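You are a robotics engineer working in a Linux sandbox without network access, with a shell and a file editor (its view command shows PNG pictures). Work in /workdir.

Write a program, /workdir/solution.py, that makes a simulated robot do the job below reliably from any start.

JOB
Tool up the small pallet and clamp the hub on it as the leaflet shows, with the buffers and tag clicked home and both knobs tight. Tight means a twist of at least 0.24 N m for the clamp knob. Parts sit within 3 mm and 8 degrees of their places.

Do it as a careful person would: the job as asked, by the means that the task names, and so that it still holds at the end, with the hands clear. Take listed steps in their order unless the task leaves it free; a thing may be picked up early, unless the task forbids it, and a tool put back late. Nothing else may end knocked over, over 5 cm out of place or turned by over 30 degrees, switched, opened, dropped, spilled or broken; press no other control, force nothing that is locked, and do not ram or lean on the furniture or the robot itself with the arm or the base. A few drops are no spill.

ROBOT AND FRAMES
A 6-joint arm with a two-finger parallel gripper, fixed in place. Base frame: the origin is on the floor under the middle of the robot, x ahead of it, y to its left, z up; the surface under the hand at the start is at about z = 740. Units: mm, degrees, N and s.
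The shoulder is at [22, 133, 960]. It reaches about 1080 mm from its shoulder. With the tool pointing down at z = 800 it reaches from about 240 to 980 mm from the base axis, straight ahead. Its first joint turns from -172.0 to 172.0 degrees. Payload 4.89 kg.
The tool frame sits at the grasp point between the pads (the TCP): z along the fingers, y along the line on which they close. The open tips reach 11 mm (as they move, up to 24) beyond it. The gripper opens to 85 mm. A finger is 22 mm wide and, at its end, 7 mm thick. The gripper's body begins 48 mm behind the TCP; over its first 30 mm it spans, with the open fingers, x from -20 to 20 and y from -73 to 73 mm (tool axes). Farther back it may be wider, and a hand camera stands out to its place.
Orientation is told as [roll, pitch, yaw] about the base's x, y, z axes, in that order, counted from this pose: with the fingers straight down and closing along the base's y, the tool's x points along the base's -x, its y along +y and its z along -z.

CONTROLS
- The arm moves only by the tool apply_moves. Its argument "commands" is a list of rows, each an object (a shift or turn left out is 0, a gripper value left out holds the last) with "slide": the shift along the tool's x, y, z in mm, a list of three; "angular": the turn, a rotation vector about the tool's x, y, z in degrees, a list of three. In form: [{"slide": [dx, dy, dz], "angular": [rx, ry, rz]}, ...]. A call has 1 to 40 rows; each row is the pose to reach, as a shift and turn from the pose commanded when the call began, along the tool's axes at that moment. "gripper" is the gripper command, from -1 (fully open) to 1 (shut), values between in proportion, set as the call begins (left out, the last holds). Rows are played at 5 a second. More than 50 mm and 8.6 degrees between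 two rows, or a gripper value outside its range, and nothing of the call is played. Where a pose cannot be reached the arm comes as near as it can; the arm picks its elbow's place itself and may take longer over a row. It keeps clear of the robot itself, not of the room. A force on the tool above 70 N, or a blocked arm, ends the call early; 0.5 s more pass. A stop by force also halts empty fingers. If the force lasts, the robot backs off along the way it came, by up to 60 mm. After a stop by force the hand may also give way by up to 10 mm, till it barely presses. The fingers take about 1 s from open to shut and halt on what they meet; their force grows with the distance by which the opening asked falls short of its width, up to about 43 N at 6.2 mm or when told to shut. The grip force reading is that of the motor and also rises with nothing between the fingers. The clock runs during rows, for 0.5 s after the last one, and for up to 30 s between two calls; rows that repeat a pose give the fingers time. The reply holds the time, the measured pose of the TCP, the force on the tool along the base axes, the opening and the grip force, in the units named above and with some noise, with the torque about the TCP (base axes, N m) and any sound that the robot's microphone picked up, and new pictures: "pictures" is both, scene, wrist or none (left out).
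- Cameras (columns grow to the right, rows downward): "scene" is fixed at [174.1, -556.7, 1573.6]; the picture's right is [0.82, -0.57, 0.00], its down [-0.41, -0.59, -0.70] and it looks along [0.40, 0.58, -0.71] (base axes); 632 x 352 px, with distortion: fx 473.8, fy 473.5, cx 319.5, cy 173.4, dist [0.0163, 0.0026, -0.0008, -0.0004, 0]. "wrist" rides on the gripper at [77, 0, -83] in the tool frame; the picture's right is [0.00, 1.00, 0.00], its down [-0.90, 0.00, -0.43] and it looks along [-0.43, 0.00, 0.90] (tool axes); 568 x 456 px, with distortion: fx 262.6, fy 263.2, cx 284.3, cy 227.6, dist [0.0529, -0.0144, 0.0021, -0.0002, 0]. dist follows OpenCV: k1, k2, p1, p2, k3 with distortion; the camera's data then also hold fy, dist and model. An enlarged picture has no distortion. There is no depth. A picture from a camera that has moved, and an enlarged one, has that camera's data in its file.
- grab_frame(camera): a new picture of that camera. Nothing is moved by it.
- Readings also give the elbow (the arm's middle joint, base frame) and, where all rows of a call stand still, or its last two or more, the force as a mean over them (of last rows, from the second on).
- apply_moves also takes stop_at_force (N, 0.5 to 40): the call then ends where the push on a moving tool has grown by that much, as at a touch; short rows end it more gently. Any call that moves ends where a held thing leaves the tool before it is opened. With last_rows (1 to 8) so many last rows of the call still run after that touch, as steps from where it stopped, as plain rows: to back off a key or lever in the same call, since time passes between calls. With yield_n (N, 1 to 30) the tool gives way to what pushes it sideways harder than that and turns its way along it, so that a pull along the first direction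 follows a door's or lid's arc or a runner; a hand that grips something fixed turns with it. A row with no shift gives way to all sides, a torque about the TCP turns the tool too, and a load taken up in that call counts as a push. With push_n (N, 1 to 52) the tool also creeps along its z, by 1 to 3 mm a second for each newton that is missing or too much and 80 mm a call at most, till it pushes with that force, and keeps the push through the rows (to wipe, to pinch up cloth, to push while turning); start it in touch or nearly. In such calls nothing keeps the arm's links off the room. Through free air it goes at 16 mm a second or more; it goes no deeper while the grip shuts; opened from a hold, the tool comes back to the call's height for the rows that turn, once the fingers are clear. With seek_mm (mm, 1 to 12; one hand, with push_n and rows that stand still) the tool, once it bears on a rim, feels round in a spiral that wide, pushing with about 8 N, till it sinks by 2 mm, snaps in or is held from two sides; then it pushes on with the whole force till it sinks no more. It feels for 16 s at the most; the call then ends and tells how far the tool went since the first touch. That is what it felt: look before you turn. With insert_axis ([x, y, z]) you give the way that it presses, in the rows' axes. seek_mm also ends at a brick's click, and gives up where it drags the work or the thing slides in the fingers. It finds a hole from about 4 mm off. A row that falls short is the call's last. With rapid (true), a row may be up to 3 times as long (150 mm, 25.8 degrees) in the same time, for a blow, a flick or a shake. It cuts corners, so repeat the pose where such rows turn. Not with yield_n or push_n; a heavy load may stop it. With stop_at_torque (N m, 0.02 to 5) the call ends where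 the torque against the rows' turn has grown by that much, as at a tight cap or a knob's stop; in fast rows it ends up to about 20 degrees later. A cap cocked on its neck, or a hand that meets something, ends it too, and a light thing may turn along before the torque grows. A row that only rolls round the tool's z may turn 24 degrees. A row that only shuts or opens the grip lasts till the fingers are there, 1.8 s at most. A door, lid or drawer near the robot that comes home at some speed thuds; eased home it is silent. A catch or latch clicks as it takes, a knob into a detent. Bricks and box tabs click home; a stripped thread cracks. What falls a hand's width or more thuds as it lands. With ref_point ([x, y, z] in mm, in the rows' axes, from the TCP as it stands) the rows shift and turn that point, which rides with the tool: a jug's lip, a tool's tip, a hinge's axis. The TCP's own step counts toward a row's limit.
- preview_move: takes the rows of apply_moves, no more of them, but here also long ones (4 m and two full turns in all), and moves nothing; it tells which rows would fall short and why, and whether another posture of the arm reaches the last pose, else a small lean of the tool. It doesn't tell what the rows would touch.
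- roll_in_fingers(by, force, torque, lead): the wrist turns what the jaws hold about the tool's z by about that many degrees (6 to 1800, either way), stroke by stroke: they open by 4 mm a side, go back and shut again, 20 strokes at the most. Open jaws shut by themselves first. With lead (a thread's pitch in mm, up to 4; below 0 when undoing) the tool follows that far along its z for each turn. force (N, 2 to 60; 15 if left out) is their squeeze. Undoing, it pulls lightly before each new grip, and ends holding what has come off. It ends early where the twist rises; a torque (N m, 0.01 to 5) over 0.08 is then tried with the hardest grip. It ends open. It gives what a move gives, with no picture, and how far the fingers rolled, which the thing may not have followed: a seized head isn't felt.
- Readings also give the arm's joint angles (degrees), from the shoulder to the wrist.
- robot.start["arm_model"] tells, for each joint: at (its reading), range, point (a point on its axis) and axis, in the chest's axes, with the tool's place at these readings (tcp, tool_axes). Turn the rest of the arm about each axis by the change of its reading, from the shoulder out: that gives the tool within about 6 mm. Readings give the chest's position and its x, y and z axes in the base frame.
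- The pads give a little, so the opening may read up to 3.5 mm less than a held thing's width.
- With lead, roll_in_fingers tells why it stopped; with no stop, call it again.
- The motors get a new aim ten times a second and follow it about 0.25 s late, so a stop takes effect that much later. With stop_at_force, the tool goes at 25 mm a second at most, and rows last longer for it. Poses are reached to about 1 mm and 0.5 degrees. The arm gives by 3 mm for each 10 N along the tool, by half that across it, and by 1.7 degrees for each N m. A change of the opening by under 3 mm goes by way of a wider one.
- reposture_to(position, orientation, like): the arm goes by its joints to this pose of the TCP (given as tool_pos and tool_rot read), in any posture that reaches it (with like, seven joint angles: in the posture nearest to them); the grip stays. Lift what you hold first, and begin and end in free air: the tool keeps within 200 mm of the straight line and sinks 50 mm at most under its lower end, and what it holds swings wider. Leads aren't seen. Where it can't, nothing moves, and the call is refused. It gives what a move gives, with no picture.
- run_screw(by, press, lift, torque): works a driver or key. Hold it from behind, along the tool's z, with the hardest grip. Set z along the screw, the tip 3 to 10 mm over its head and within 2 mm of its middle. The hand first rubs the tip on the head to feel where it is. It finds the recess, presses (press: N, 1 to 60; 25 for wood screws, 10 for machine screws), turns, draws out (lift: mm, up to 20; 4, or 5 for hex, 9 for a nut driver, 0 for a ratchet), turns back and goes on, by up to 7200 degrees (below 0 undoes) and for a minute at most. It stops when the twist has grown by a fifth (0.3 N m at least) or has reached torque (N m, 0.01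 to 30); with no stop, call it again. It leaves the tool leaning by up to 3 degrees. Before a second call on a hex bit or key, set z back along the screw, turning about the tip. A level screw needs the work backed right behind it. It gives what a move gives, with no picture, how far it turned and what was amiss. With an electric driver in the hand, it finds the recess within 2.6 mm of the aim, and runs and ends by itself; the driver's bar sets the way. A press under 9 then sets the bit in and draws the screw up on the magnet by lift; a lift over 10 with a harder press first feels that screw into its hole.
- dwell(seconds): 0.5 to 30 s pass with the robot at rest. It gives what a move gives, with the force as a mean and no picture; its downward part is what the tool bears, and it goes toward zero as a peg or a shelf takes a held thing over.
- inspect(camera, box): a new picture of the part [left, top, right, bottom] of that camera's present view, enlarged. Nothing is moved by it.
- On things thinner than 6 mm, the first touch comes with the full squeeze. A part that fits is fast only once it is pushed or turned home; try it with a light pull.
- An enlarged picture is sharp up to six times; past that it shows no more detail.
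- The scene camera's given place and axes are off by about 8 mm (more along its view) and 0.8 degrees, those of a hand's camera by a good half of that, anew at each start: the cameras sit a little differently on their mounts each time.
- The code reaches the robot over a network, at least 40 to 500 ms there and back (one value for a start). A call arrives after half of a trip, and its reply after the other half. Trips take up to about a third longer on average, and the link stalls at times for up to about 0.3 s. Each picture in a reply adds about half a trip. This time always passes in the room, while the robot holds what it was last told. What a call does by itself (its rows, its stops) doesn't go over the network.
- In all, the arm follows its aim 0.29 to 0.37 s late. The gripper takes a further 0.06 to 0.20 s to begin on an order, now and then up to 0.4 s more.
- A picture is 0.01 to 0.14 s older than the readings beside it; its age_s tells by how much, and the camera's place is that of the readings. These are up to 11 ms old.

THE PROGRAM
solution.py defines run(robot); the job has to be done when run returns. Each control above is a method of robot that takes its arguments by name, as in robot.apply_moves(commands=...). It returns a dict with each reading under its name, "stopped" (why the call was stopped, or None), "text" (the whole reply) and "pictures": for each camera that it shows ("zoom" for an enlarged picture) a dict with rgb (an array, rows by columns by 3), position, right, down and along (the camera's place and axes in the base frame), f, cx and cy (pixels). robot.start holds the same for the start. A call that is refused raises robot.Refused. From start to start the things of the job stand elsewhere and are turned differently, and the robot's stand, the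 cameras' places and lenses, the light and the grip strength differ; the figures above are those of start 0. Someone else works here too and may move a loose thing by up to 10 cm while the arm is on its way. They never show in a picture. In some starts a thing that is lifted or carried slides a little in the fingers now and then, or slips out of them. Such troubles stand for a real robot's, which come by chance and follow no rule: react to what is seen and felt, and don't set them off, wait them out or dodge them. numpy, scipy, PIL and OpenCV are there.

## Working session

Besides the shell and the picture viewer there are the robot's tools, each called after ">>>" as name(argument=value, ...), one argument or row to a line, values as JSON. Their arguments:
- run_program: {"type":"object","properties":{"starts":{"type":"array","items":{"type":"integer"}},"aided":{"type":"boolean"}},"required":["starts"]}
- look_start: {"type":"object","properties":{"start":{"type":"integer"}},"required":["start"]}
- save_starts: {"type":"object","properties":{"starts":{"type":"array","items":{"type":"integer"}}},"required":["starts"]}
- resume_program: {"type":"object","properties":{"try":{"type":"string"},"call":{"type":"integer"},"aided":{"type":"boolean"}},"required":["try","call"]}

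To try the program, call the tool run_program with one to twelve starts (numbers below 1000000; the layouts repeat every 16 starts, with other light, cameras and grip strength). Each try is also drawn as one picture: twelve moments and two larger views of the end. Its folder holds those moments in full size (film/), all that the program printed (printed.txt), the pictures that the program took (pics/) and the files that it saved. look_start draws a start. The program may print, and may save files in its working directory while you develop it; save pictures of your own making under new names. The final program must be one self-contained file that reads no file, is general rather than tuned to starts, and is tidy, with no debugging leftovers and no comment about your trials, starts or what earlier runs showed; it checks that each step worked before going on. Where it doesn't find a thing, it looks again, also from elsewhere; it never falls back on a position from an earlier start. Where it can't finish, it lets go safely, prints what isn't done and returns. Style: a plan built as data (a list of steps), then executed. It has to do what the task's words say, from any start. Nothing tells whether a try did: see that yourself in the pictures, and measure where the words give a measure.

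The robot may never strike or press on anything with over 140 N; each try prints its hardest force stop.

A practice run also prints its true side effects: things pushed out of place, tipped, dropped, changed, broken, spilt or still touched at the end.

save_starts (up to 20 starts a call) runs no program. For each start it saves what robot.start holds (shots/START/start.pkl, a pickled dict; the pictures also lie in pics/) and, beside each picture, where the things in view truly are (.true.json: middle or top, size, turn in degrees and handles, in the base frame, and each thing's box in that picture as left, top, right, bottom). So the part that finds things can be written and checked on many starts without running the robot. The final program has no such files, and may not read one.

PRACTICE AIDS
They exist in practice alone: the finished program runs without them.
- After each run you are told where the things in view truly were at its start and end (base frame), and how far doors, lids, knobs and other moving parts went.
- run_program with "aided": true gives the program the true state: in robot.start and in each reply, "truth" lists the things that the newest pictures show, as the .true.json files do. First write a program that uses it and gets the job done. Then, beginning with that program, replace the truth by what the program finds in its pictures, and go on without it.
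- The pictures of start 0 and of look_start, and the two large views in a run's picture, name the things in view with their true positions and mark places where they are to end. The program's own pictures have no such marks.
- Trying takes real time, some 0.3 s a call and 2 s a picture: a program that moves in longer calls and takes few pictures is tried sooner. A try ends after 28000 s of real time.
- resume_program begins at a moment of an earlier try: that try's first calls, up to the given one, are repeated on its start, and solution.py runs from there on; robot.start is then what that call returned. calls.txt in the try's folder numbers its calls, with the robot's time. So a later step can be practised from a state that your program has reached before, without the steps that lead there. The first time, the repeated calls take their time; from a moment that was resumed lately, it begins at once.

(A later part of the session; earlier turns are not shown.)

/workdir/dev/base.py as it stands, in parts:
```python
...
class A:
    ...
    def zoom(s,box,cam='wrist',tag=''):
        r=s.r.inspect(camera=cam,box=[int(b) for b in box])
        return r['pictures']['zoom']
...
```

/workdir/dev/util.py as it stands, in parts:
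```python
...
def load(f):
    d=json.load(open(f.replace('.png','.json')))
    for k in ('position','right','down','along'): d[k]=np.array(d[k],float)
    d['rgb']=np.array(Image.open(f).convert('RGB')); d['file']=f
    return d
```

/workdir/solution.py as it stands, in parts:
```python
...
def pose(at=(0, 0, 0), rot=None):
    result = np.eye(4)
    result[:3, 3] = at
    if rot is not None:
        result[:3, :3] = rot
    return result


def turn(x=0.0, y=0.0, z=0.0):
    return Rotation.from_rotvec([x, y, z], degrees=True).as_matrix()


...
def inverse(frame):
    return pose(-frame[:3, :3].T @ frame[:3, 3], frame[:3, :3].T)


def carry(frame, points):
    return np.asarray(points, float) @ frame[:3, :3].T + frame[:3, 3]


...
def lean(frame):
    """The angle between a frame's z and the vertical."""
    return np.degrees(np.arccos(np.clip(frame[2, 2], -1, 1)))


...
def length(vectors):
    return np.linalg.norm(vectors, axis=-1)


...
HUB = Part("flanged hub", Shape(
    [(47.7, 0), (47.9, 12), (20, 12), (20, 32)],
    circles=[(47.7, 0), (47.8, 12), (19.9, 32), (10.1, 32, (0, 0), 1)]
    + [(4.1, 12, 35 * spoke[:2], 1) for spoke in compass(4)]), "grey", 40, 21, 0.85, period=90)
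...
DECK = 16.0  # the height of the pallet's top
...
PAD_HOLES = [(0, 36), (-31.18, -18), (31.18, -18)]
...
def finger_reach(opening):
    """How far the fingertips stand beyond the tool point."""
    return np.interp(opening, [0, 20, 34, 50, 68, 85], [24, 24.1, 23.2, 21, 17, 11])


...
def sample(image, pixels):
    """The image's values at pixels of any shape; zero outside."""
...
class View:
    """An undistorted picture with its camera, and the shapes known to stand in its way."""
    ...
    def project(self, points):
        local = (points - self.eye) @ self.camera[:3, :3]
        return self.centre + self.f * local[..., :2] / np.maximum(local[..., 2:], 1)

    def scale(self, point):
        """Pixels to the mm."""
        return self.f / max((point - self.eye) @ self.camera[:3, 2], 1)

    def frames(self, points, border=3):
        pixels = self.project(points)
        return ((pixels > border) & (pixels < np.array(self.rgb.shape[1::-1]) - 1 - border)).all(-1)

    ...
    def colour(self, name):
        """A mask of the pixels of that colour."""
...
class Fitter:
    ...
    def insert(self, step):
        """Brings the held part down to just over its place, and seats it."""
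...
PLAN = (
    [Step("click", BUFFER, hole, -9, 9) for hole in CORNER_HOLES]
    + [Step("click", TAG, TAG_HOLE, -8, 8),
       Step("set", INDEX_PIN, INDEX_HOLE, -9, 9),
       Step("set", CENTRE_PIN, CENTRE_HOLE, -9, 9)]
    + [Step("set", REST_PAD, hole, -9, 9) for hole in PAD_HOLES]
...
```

```bash
cd /workdir && head -5 runs/029_start48119/calls.txt | cut -c1-300; cat runs/029_start48119/pics/$(ls runs/029_start48119/pics | grep json | sed -n 60p) | head -c 600; echo; grep -il "thud" runs/02[89]*/calls.txt runs/030*/calls.txt; for r in runs/028* runs/029* runs/030*; do cmp $r/solution.py solution.py; done; python3 - <<'E'
from PIL import Image, ImageDraw
import glob
runs=sorted(glob.glob('runs/028*')+glob.glob('runs/029*')+glob.glob('runs/030*'))
W,H=400,320
m=Image.new('RGB',(W*4,H*4))
for i,r in enumerate(runs):
    im=Image.open(r+'/film.png').convert('RGB')
    f=sorted(glob.glob(r+'/pics/*zoom.png'))[-1]
    im=Image.open(f); im.thumbnail((W,H)); ImageDraw.Draw(im).text((4,4),r[-5:],fill=(255,0,255)); m.paste(im,(i%4*W,i//4*H))
m.save('pics/m.png')
E
```

```text
1 0.9 s apply_moves
2 4.5 s apply_moves
3 4.7 s inspect
4 5.0 s inspect
5 8.8 s apply_moves
{"position": [715.6, 145.4, 862.2], "right": [0.0005, 1.0, 0.0045], "down": [0.9036, -0.0023, 0.4284], "along": [0.4284, 0.0038, -0.9036], "f": 1384.3, "cx": 327.2, "cy": -5.1, "age_s": 0.033}
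```

View /workdir/pics/m.png

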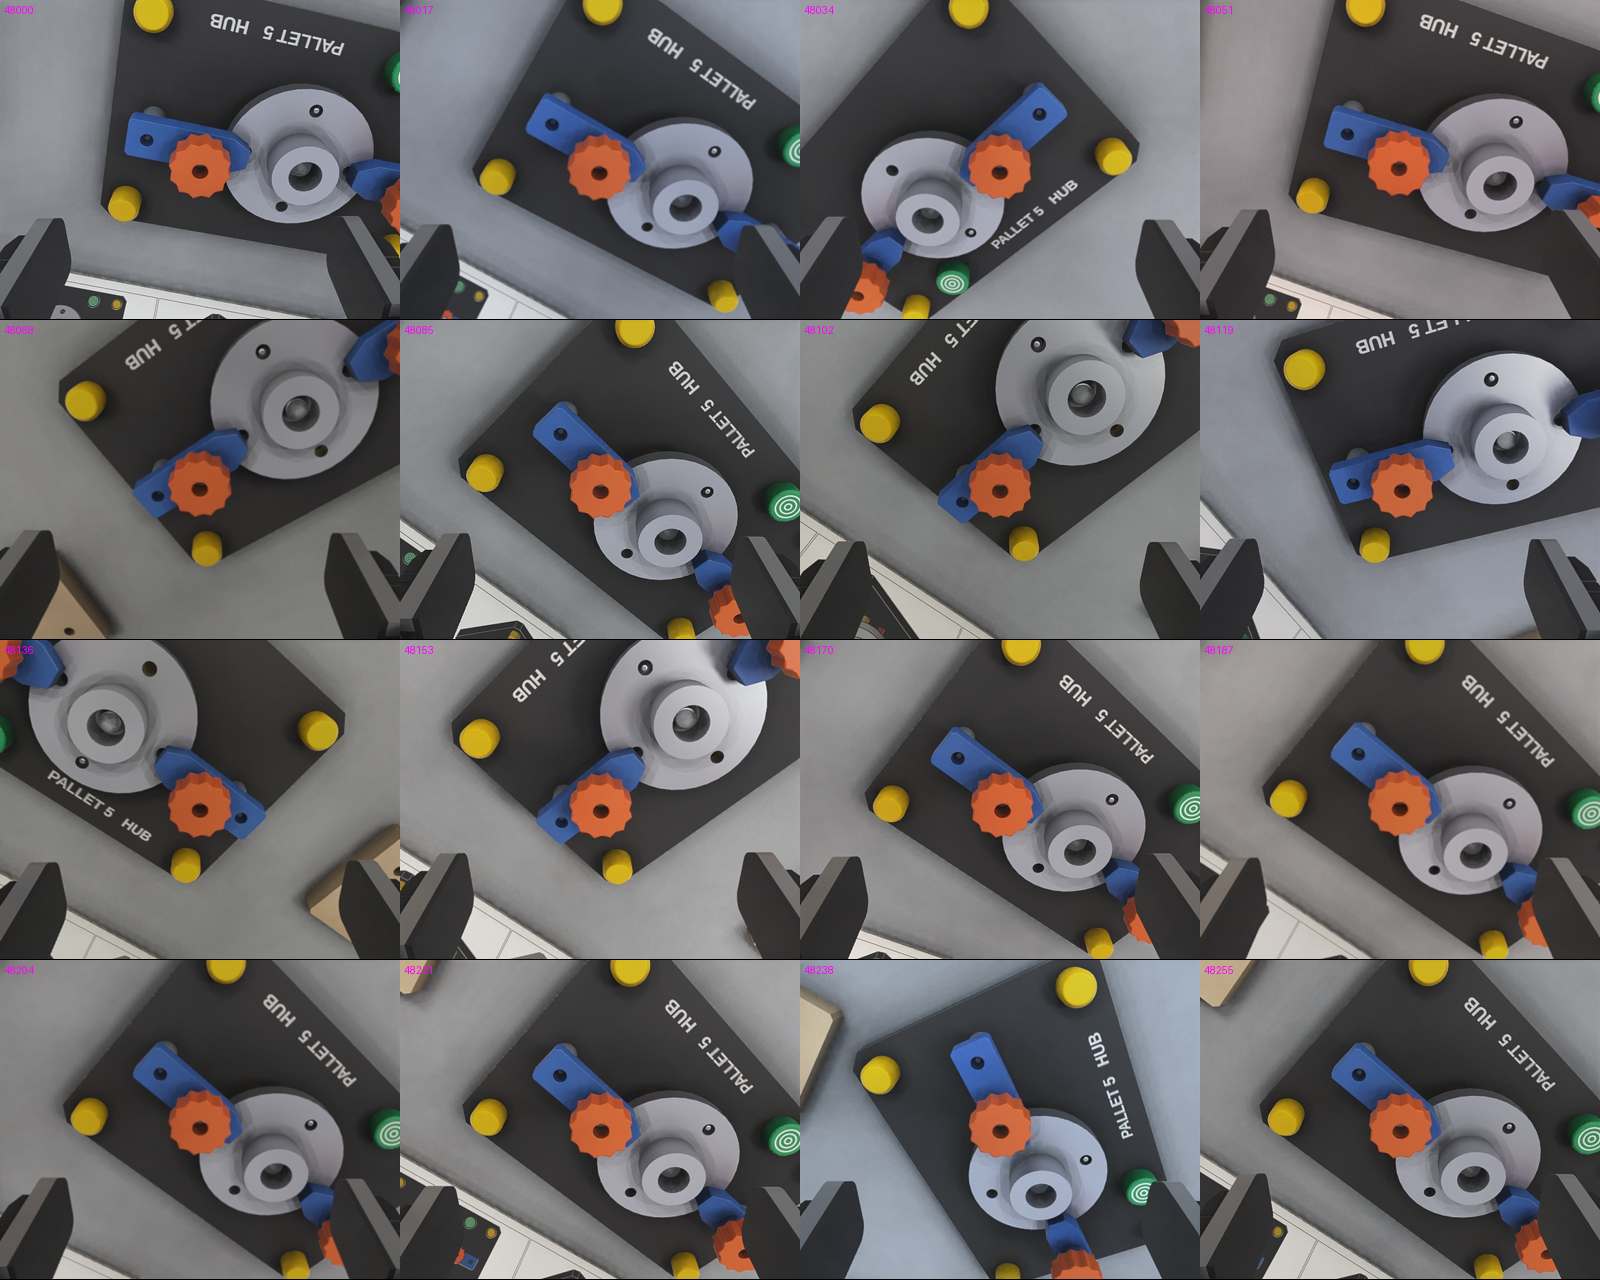

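```bash
cd /workdir && cat > /tmp/padchk.py <<'E'
from PIL import Image, ImageDraw
import glob, json, numpy as np, cv2, sys
sys.path.insert(0,'.')
from solution import *
P={48000:(659,50,-90),48017:(665,148,-87),48034:(476,185,171),48051:(575,498,-45),48068:(556,252,-81),48085:(708,300,-90),48102:(654,209,-3),48119:(640,303,-12),48136:(659,147,91),48153:(670,354,-2),48170:(661,200,-90),48187:(659,351,-90),48204:(709,201,-90),48221:(685,229,-97),48238:(608,137,-124),48255:(664,268,-92)}
runs=sorted(glob.glob('runs/028*')+glob.glob('runs/029*')+glob.glob('runs/030*'))
W,H=320,256
m=Image.new('RGB',(W*4,H*4))
for i,r in enumerate(runs):
    x,y,a=P[int(r[-5:])]; T=pose((x,y,740),turn(z=a))
    pts=carry(T,[(*h,DECK+14) for h in PAD_HOLES])
    fs=sorted(glob.glob(r+'/pics/*zoom.png')); got=None; seq=''
    for f in fs:
        j=json.load(open(f[:-4]+'.json'))
        j['rgb']=np.zeros((456,568,3),np.uint8)
        v=View(j,np.zeros(7),np.ones(3))
        if v.frames(pts,25).all() and v.eye[2]<1020:
            rgb=np.array(Image.open(f).convert('RGB')); j['rgb']=rgb; v=View(j,np.zeros(7),np.ones(3))
            mask=cv2.dilate(v.colour('brass'),np.ones((9,9)))
            if sample(mask,v.project(pts)).min()>0 and got is None: got=f
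    print(r,len(fs),got)
    if got:
        im=Image.open(got); im.thumbnail((W,H)); ImageDraw.Draw(im).text((4,4),r[-5:],fill=(255,0,255)); m.paste(im,(i%4*W,i//4*H))
m.save('pics/m.png')
E
python3 /tmp/padchk.py
```

```text
runs/028_start48000 159 runs/028_start48000/pics/311_zoom.png
runs/028_start48017 157 runs/028_start48017/pics/315_zoom.png
runs/028_start48034 157 runs/028_start48034/pics/314_zoom.png
runs/028_start48051 169 runs/028_start48051/pics/315_zoom.png
runs/028_start48068 157 runs/028_start48068/pics/320_zoom.png
runs/028_start48085 180 runs/028_start48085/pics/361_zoom.png
runs/029_start48102 165 runs/029_start48102/pics/338_zoom.png
runs/029_start48119 178 runs/029_start48119/pics/379_zoom.png
runs/029_start48136 165 runs/029_start48136/pics/311_zoom.png
runs/029_start48153 169 runs/029_start48153/pics/327_zoom.png
runs/029_start48170 170 runs/029_start48170/pics/356_zoom.png
runs/030_start48187 161 runs/030_start48187/pics/319_zoom.png
runs/030_start48204 161 runs/030_start48204/pics/331_zoom.png
runs/030_start48221 174 runs/030_start48221/pics/370_zoom.png
runs/030_start48238 157 runs/030_start48238/pics/311_zoom.png
runs/030_start48255 177 runs/030_start48255/pics/386_zoom.png
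```

View /workdir/pics/m.png

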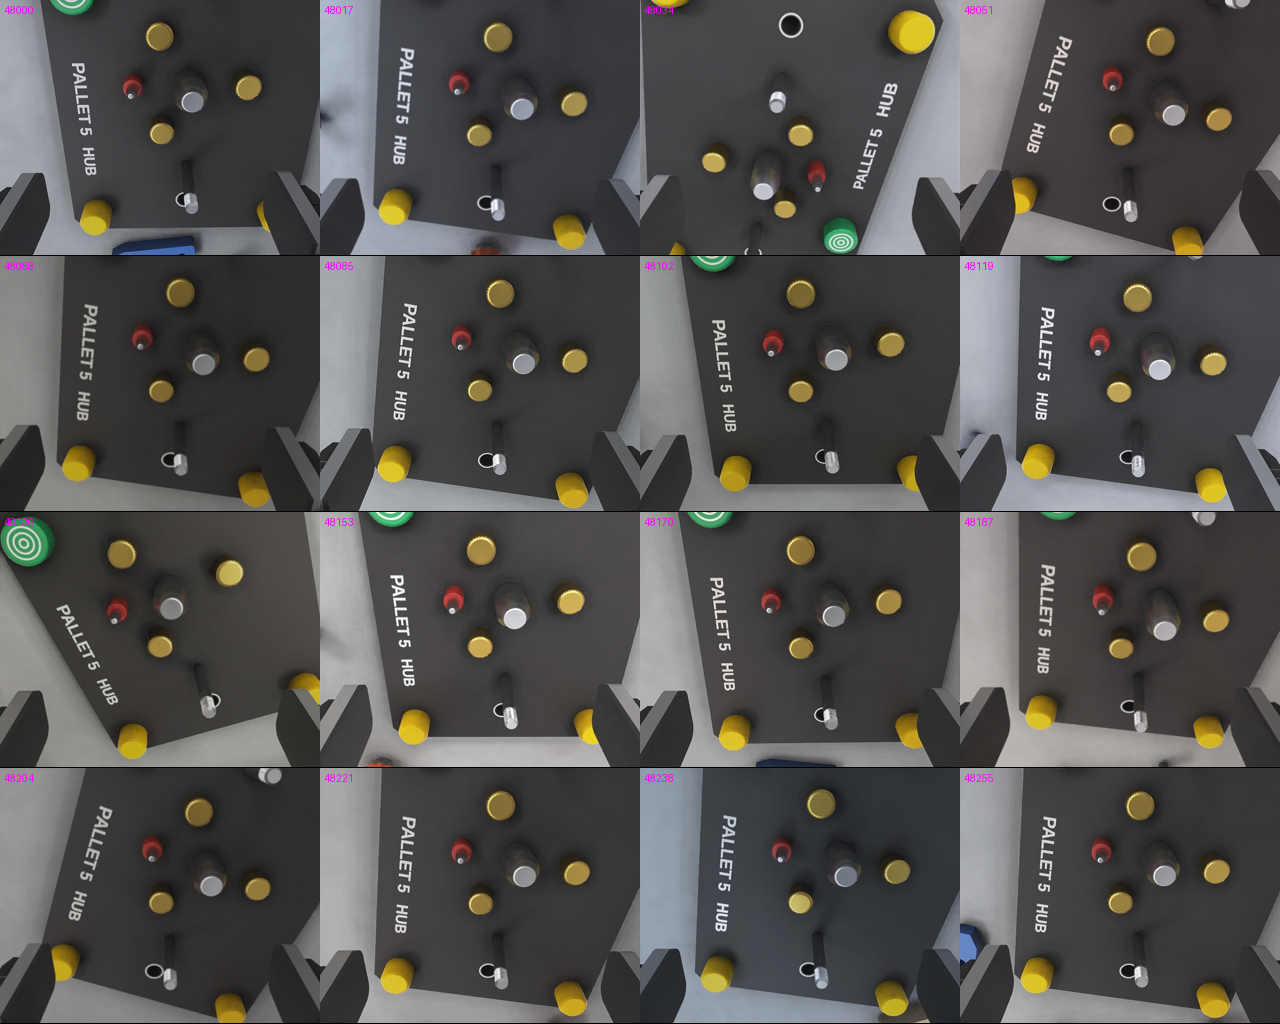

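```bash
cd /workdir && cat > /tmp/seq.py <<'E'
import glob, json, numpy as np, sys, os
from PIL import Image, ImageDraw
sys.path.insert(0,'.')
from solution import *
exec([l for l in open('/tmp/padchk.py') if l.startswith('P=')][0])
runs=sorted(glob.glob('runs/028*')+glob.glob('runs/029*')+glob.glob('runs/030*'))
for r in runs:
    x,y,a=P[int(r[-5:])]; T=pose((x,y,740),turn(z=a))
    fs=sorted(glob.glob(r+'/pics/*zoom.png'))
    out=[]; cur=[]; si=0
    cam=pose((77,0,-83),np.c_[[0,1,0],[-0.9,0,-0.43],[-0.43,0,0.9]])
    for f in fs[32:]:
        j=json.load(open(f[:-4]+'.json')); j['rgb']=np.zeros((456,568,3),np.uint8)
        tool=View(j,np.zeros(7),np.ones(3)).given@np.linalg.inv(cam)
        cur.append((int(os.path.basename(f)[:3]),round(180-lean(tool))))
        if si<17:
            st=PLAN[si]; mid=carry(T@st.place,st.part.shape.middle)
            loc=carry(np.linalg.inv(tool),mid)
            if min(length(loc-[-20,0,105]),length(loc-[-30,0,150]))<8:
                if len(cur)!=7: out.append(f"{st.part.name}: "+' '.join(f"{n}"+(f"/t{t}" if t>8 else '') for n,t in cur))
                cur=[]; si+=1
    print(r[-5:],len(fs),si,len(cur),'|'.join(out))
E
python3 /tmp/seq.py
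```

```text
48000 159 17 6 strap clamp: 386 393 396 400 403 406 408 409 419
48017 157 17 6 
48034 157 17 6 
48051 169 17 6 flanged hub: 367 370 373 374 377 378 380/t14 381/t14 385 388 391 394 396 397 405|strap clamp: 434/t27 437/t27 440/t27 444/t27 451 454 457 460 462 463 473
48068 157 17 6 
48085 180 17 6 corner buffer: 68 71 75 76 78 79 82 83 87 90 94 98 100 101 111|corner buffer: 165 168 174 182/t22 185/t22 189/t23 192/t67 200 203 206 210 212 213 220|flanged hub: 410/t36 413/t37 417/t37 420/t37 427 430 433 437 439 440 447|clamp knob: 508 511 514 517 525 528 531 534 536 537 549
48102 165 17 6 centre pin: 228/t32 231/t32 234/t32 238/t32 245 248 252 255 257 258 266|strap clamp: 417/t18 420/t18 423/t18 427/t18 434 437 440 443 445 446 456
48119 178 17 6 corner buffer: 123 127 135 138 139 141 142 145 146 150 153 156 160 162 163 171|corner buffer: 174/t22 177/t22 181/t23 184/t67 192 195 199 203 205 206 214|rest pad: 293/t27 296/t27 299/t27 302/t27 310 313 316 319 322 323 330|flanged hub: 432/t17 435/t17 439/t17 442/t17 449 452 455 459 461 462 469
48136 165 17 6 clamp knob: 461 464 467 468 470 471 473 474 477 480 483 486 489 490 502
48153 169 17 6 centre pin: 218/t32 221/t32 225/t32 229/t32 236 239 243 246 248 249 257|flanged hub: 379/t21 382/t22 385/t22 388/t22 396 399 402 405 407 408 416|strap clamp: 443/t27 446/t27 449/t27 453/t27 460 463 466 469 471 472 480
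48170 170 17 6 rest pad: 271 274 282 285 286 288 289 291 292 296 299 302 305 307 308 316|rest pad: 319/t22 322/t22 325/t22 329/t67 336 339 342 346 348 349 356
48187 161 17 6 flanged hub: 368/t22 371/t21 375/t22 378/t22 385 388 391 395 397 398 405
48204 161 17 6 rest pad: 292/t12 295/t12 298/t12 301/t12 309 312 315 318 321 322 331
48221 174 17 6 rest pad: 266 269 277 280 281 283 284 286 287 291/t27 294/t27 297/t27 302/t27 309 312 315 319 321 322 329|rest pad: 332/t23 336/t23 339/t23 342/t66 349 353 356 359 361 362 370
48238 157 17 6 
48255 177 17 6 data tag: 174 177 181 182 184 185 187 188 192 195 198 203 205 206 214|index pin: 218/t22 221/t21 225/t21 228/t21 236 239 242 245 248 249 256|rest pad: 309/t13 312/t13 315/t12 318/t12 326 329 332 335 337 338 346|rest pad: 349/t27 352/t27 355/t27 359/t26 366 369 372 375 378 379 386
```

```bash
cd /workdir && python3 - <<'E'
from PIL import Image, ImageDraw
rows=[('028_start48085',(68,71,165,168,174,185)),('029_start48119',(123,127,135,174,177,181)),('029_start48170',(271,274,282,319,322,325)),('030_start48221',(266,269,277,332,336,339))]
W,H=280,225
m=Image.new('RGB',(W*6,H*4))
for i,(r,ns) in enumerate(rows):
    for k,n in enumerate(ns):
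        im=Image.open(f'runs/{r}/pics/{n:03d}_zoom.png'); im.thumbnail((W,H)); ImageDraw.Draw(im).text((4,4),f'{r[-5:]} #{n}',fill=(255,0,255)); m.paste(im,(k*W,i*H))
m.save('pics/m.png')
E
sed -n 122,136p runs/029_start48119/calls.txt | tr '\n' ';'; echo; sed -n 270,283p runs/029_start48170/calls.txt | tr '\n' ';'; echo;  sed -n 265,278p runs/030_start48221/calls.txt | tr '\n' ';'
```

```text
122 236.9 s inspect;123 251.3 s apply_moves;124 254.1 s apply_moves;125 254.3 s inspect;126 256.2 s apply_moves;127 258.4 s apply_moves;128 258.6 s inspect;129 262.8 s apply_moves;130 264.2 s apply_moves;131 264.4 s inspect;132 266.1 s apply_moves;133 269.4 s apply_moves;134 269.6 s inspect;135 271.9 s apply_moves;136 272.2 s inspect;
270 492.1 s inspect;271 494.7 s apply_moves;272 494.8 s inspect;273 495.3 s inspect;274 497.4 s apply_moves;275 501.3 s apply_moves;276 502.6 s apply_moves;277 504.9 s apply_moves;278 506.7 s apply_moves;279 508.4 s apply_moves;280 508.5 s inspect;281 509.8 s apply_moves;282 513.4 s apply_moves;283 513.5 s inspect;
265 476.2 s apply_moves;266 478.1 s apply_moves;267 478.2 s inspect;268 480.2 s apply_moves;269 483.5 s apply_moves;270 484.8 s apply_moves;271 487.3 s apply_moves;272 489.4 s apply_moves;273 491.9 s apply_moves;274 492.0 s inspect;275 493.9 s apply_moves;276 496.0 s apply_moves;277 496.1 s inspect;278 499.8 s apply_moves;
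```

View /workdir/pics/m.png

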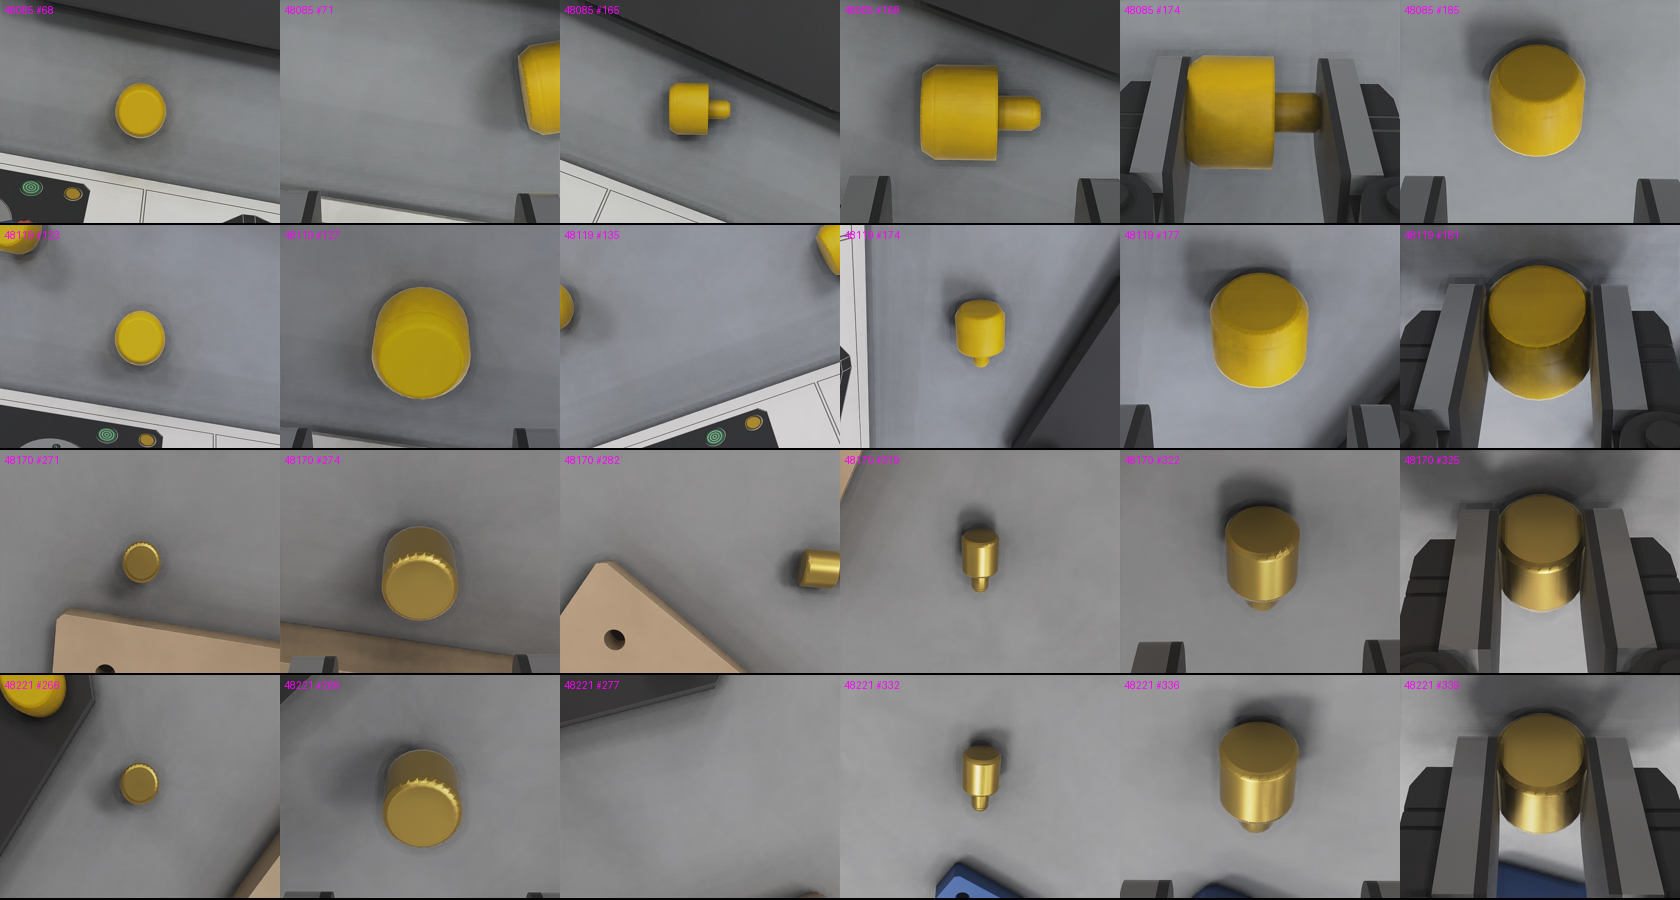

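```bash
cd /workdir && python3 - <<'E'
from PIL import Image, ImageDraw
rows=[[('028_start48051',n) for n in (367,370,385)]+[('029_start48136',n) for n in (461,464,477)],
[('030_start48255',n) for n in (174,177,192)]+[('028_start48000',n) for n in (386,393,396)],
[('028_start48085',n) for n in (508,511,514,517,525,531)]]
W,H=280,225
m=Image.new('RGB',(W*6,H*3))
for i,row in enumerate(rows):
    for k,(r,n) in enumerate(row):
        im=Image.open(f'runs/{r}/pics/{n:03d}_zoom.png'); im.thumbnail((W,H)); ImageDraw.Draw(im).text((4,4),f'{r[-5:]} #{n}',fill=(255,0,255)); m.paste(im,(k*W,i*H))
m.save('pics/m.png')
E
cat > /tmp/slide.py <<'E'
# compares the in-hand picture right after the grip with the one over the pallet
import glob, json, numpy as np, sys, os, cv2
from PIL import Image
sys.path.insert(0,'.')
from solution import *
exec([l for l in open('/tmp/padchk.py') if l.startswith('P=')][0])
runs=sorted(glob.glob('runs/028*')+glob.glob('runs/029*')+glob.glob('runs/030*'))
cam=pose((77,0,-83),Rotation.from_matrix(np.c_[[0,1,0],[-0.903,0,-0.429],[-0.429,0,0.903]]).as_matrix())
def view(f,img=False):
    j=json.load(open(f[:-4]+'.json')); j['rgb']=np.array(Image.open(f).convert('RGB')) if img else np.zeros((456,568,3),np.uint8)
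    v=View(j,np.zeros(7),np.ones(3)); v.tool=v.given@inverse(cam); return v
for r in runs:
    x,y,a=P[int(r[-5:])]; T=pose((x,y,740),turn(z=a))
    fs=sorted(glob.glob(r+'/pics/*zoom.png')); si=0; out=[]
    for k,f in enumerate(fs):
        if k<32 or si>=17: continue
        st=PLAN[si]; loc=carry(inverse(view(f).tool),carry(T@st.place,st.part.shape.middle))
        if min(length(loc-[-20,0,105]),length(loc-[-30,0,150]))<8:
            si+=1; part=st.part
            A,B=view(fs[k-4],True),view(fs[k-1],True)
            c=np.array([0,0,finger_reach(part.width)-5-(part.shape.height-part.waist)*0.6])
            pa=A.project(carry(A.tool,c)); s=A.scale(carry(A.tool,c))
            M=np.float32([[A.f/B.f,0,A.centre[0]-A.f/B.f*B.centre[0]],[0,A.f/B.f,A.centre[1]-A.f/B.f*B.centre[1]]])
            b=cv2.warpAffine(B.rgb,M,A.rgb.shape[1::-1])
            h=int(s*(part.shape.size*0.9 if part is not HUB else 48))
            crop=lambda im: cv2.resize(cv2.getRectSubPix(im,(2*h,2*h),tuple(map(float,pa))),(90,90),interpolation=cv2.INTER_AREA)
            def edge(im):
                g=cv2.GaussianBlur(np.float32(crop(im)),(0,0),0.6); e=np.sqrt((cv2.Sobel(g,-1,1,0)**2+cv2.Sobel(g,-1,0,1)**2).sum(2)); return np.uint8(255*e/(e+70))
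            ea,eb=edge(A.rgb),edge(b)
            out.append(np.dstack([ea,eb,eb]))
    runs[runs.index(r)]=np.hstack(out) if False else r
    globals().setdefault('rows',[]).append(np.hstack(out))
Image.fromarray(np.vstack(rows)).save('pics/m1.png')
E
python3 /tmp/slide.py
```

```text
(no output)
```

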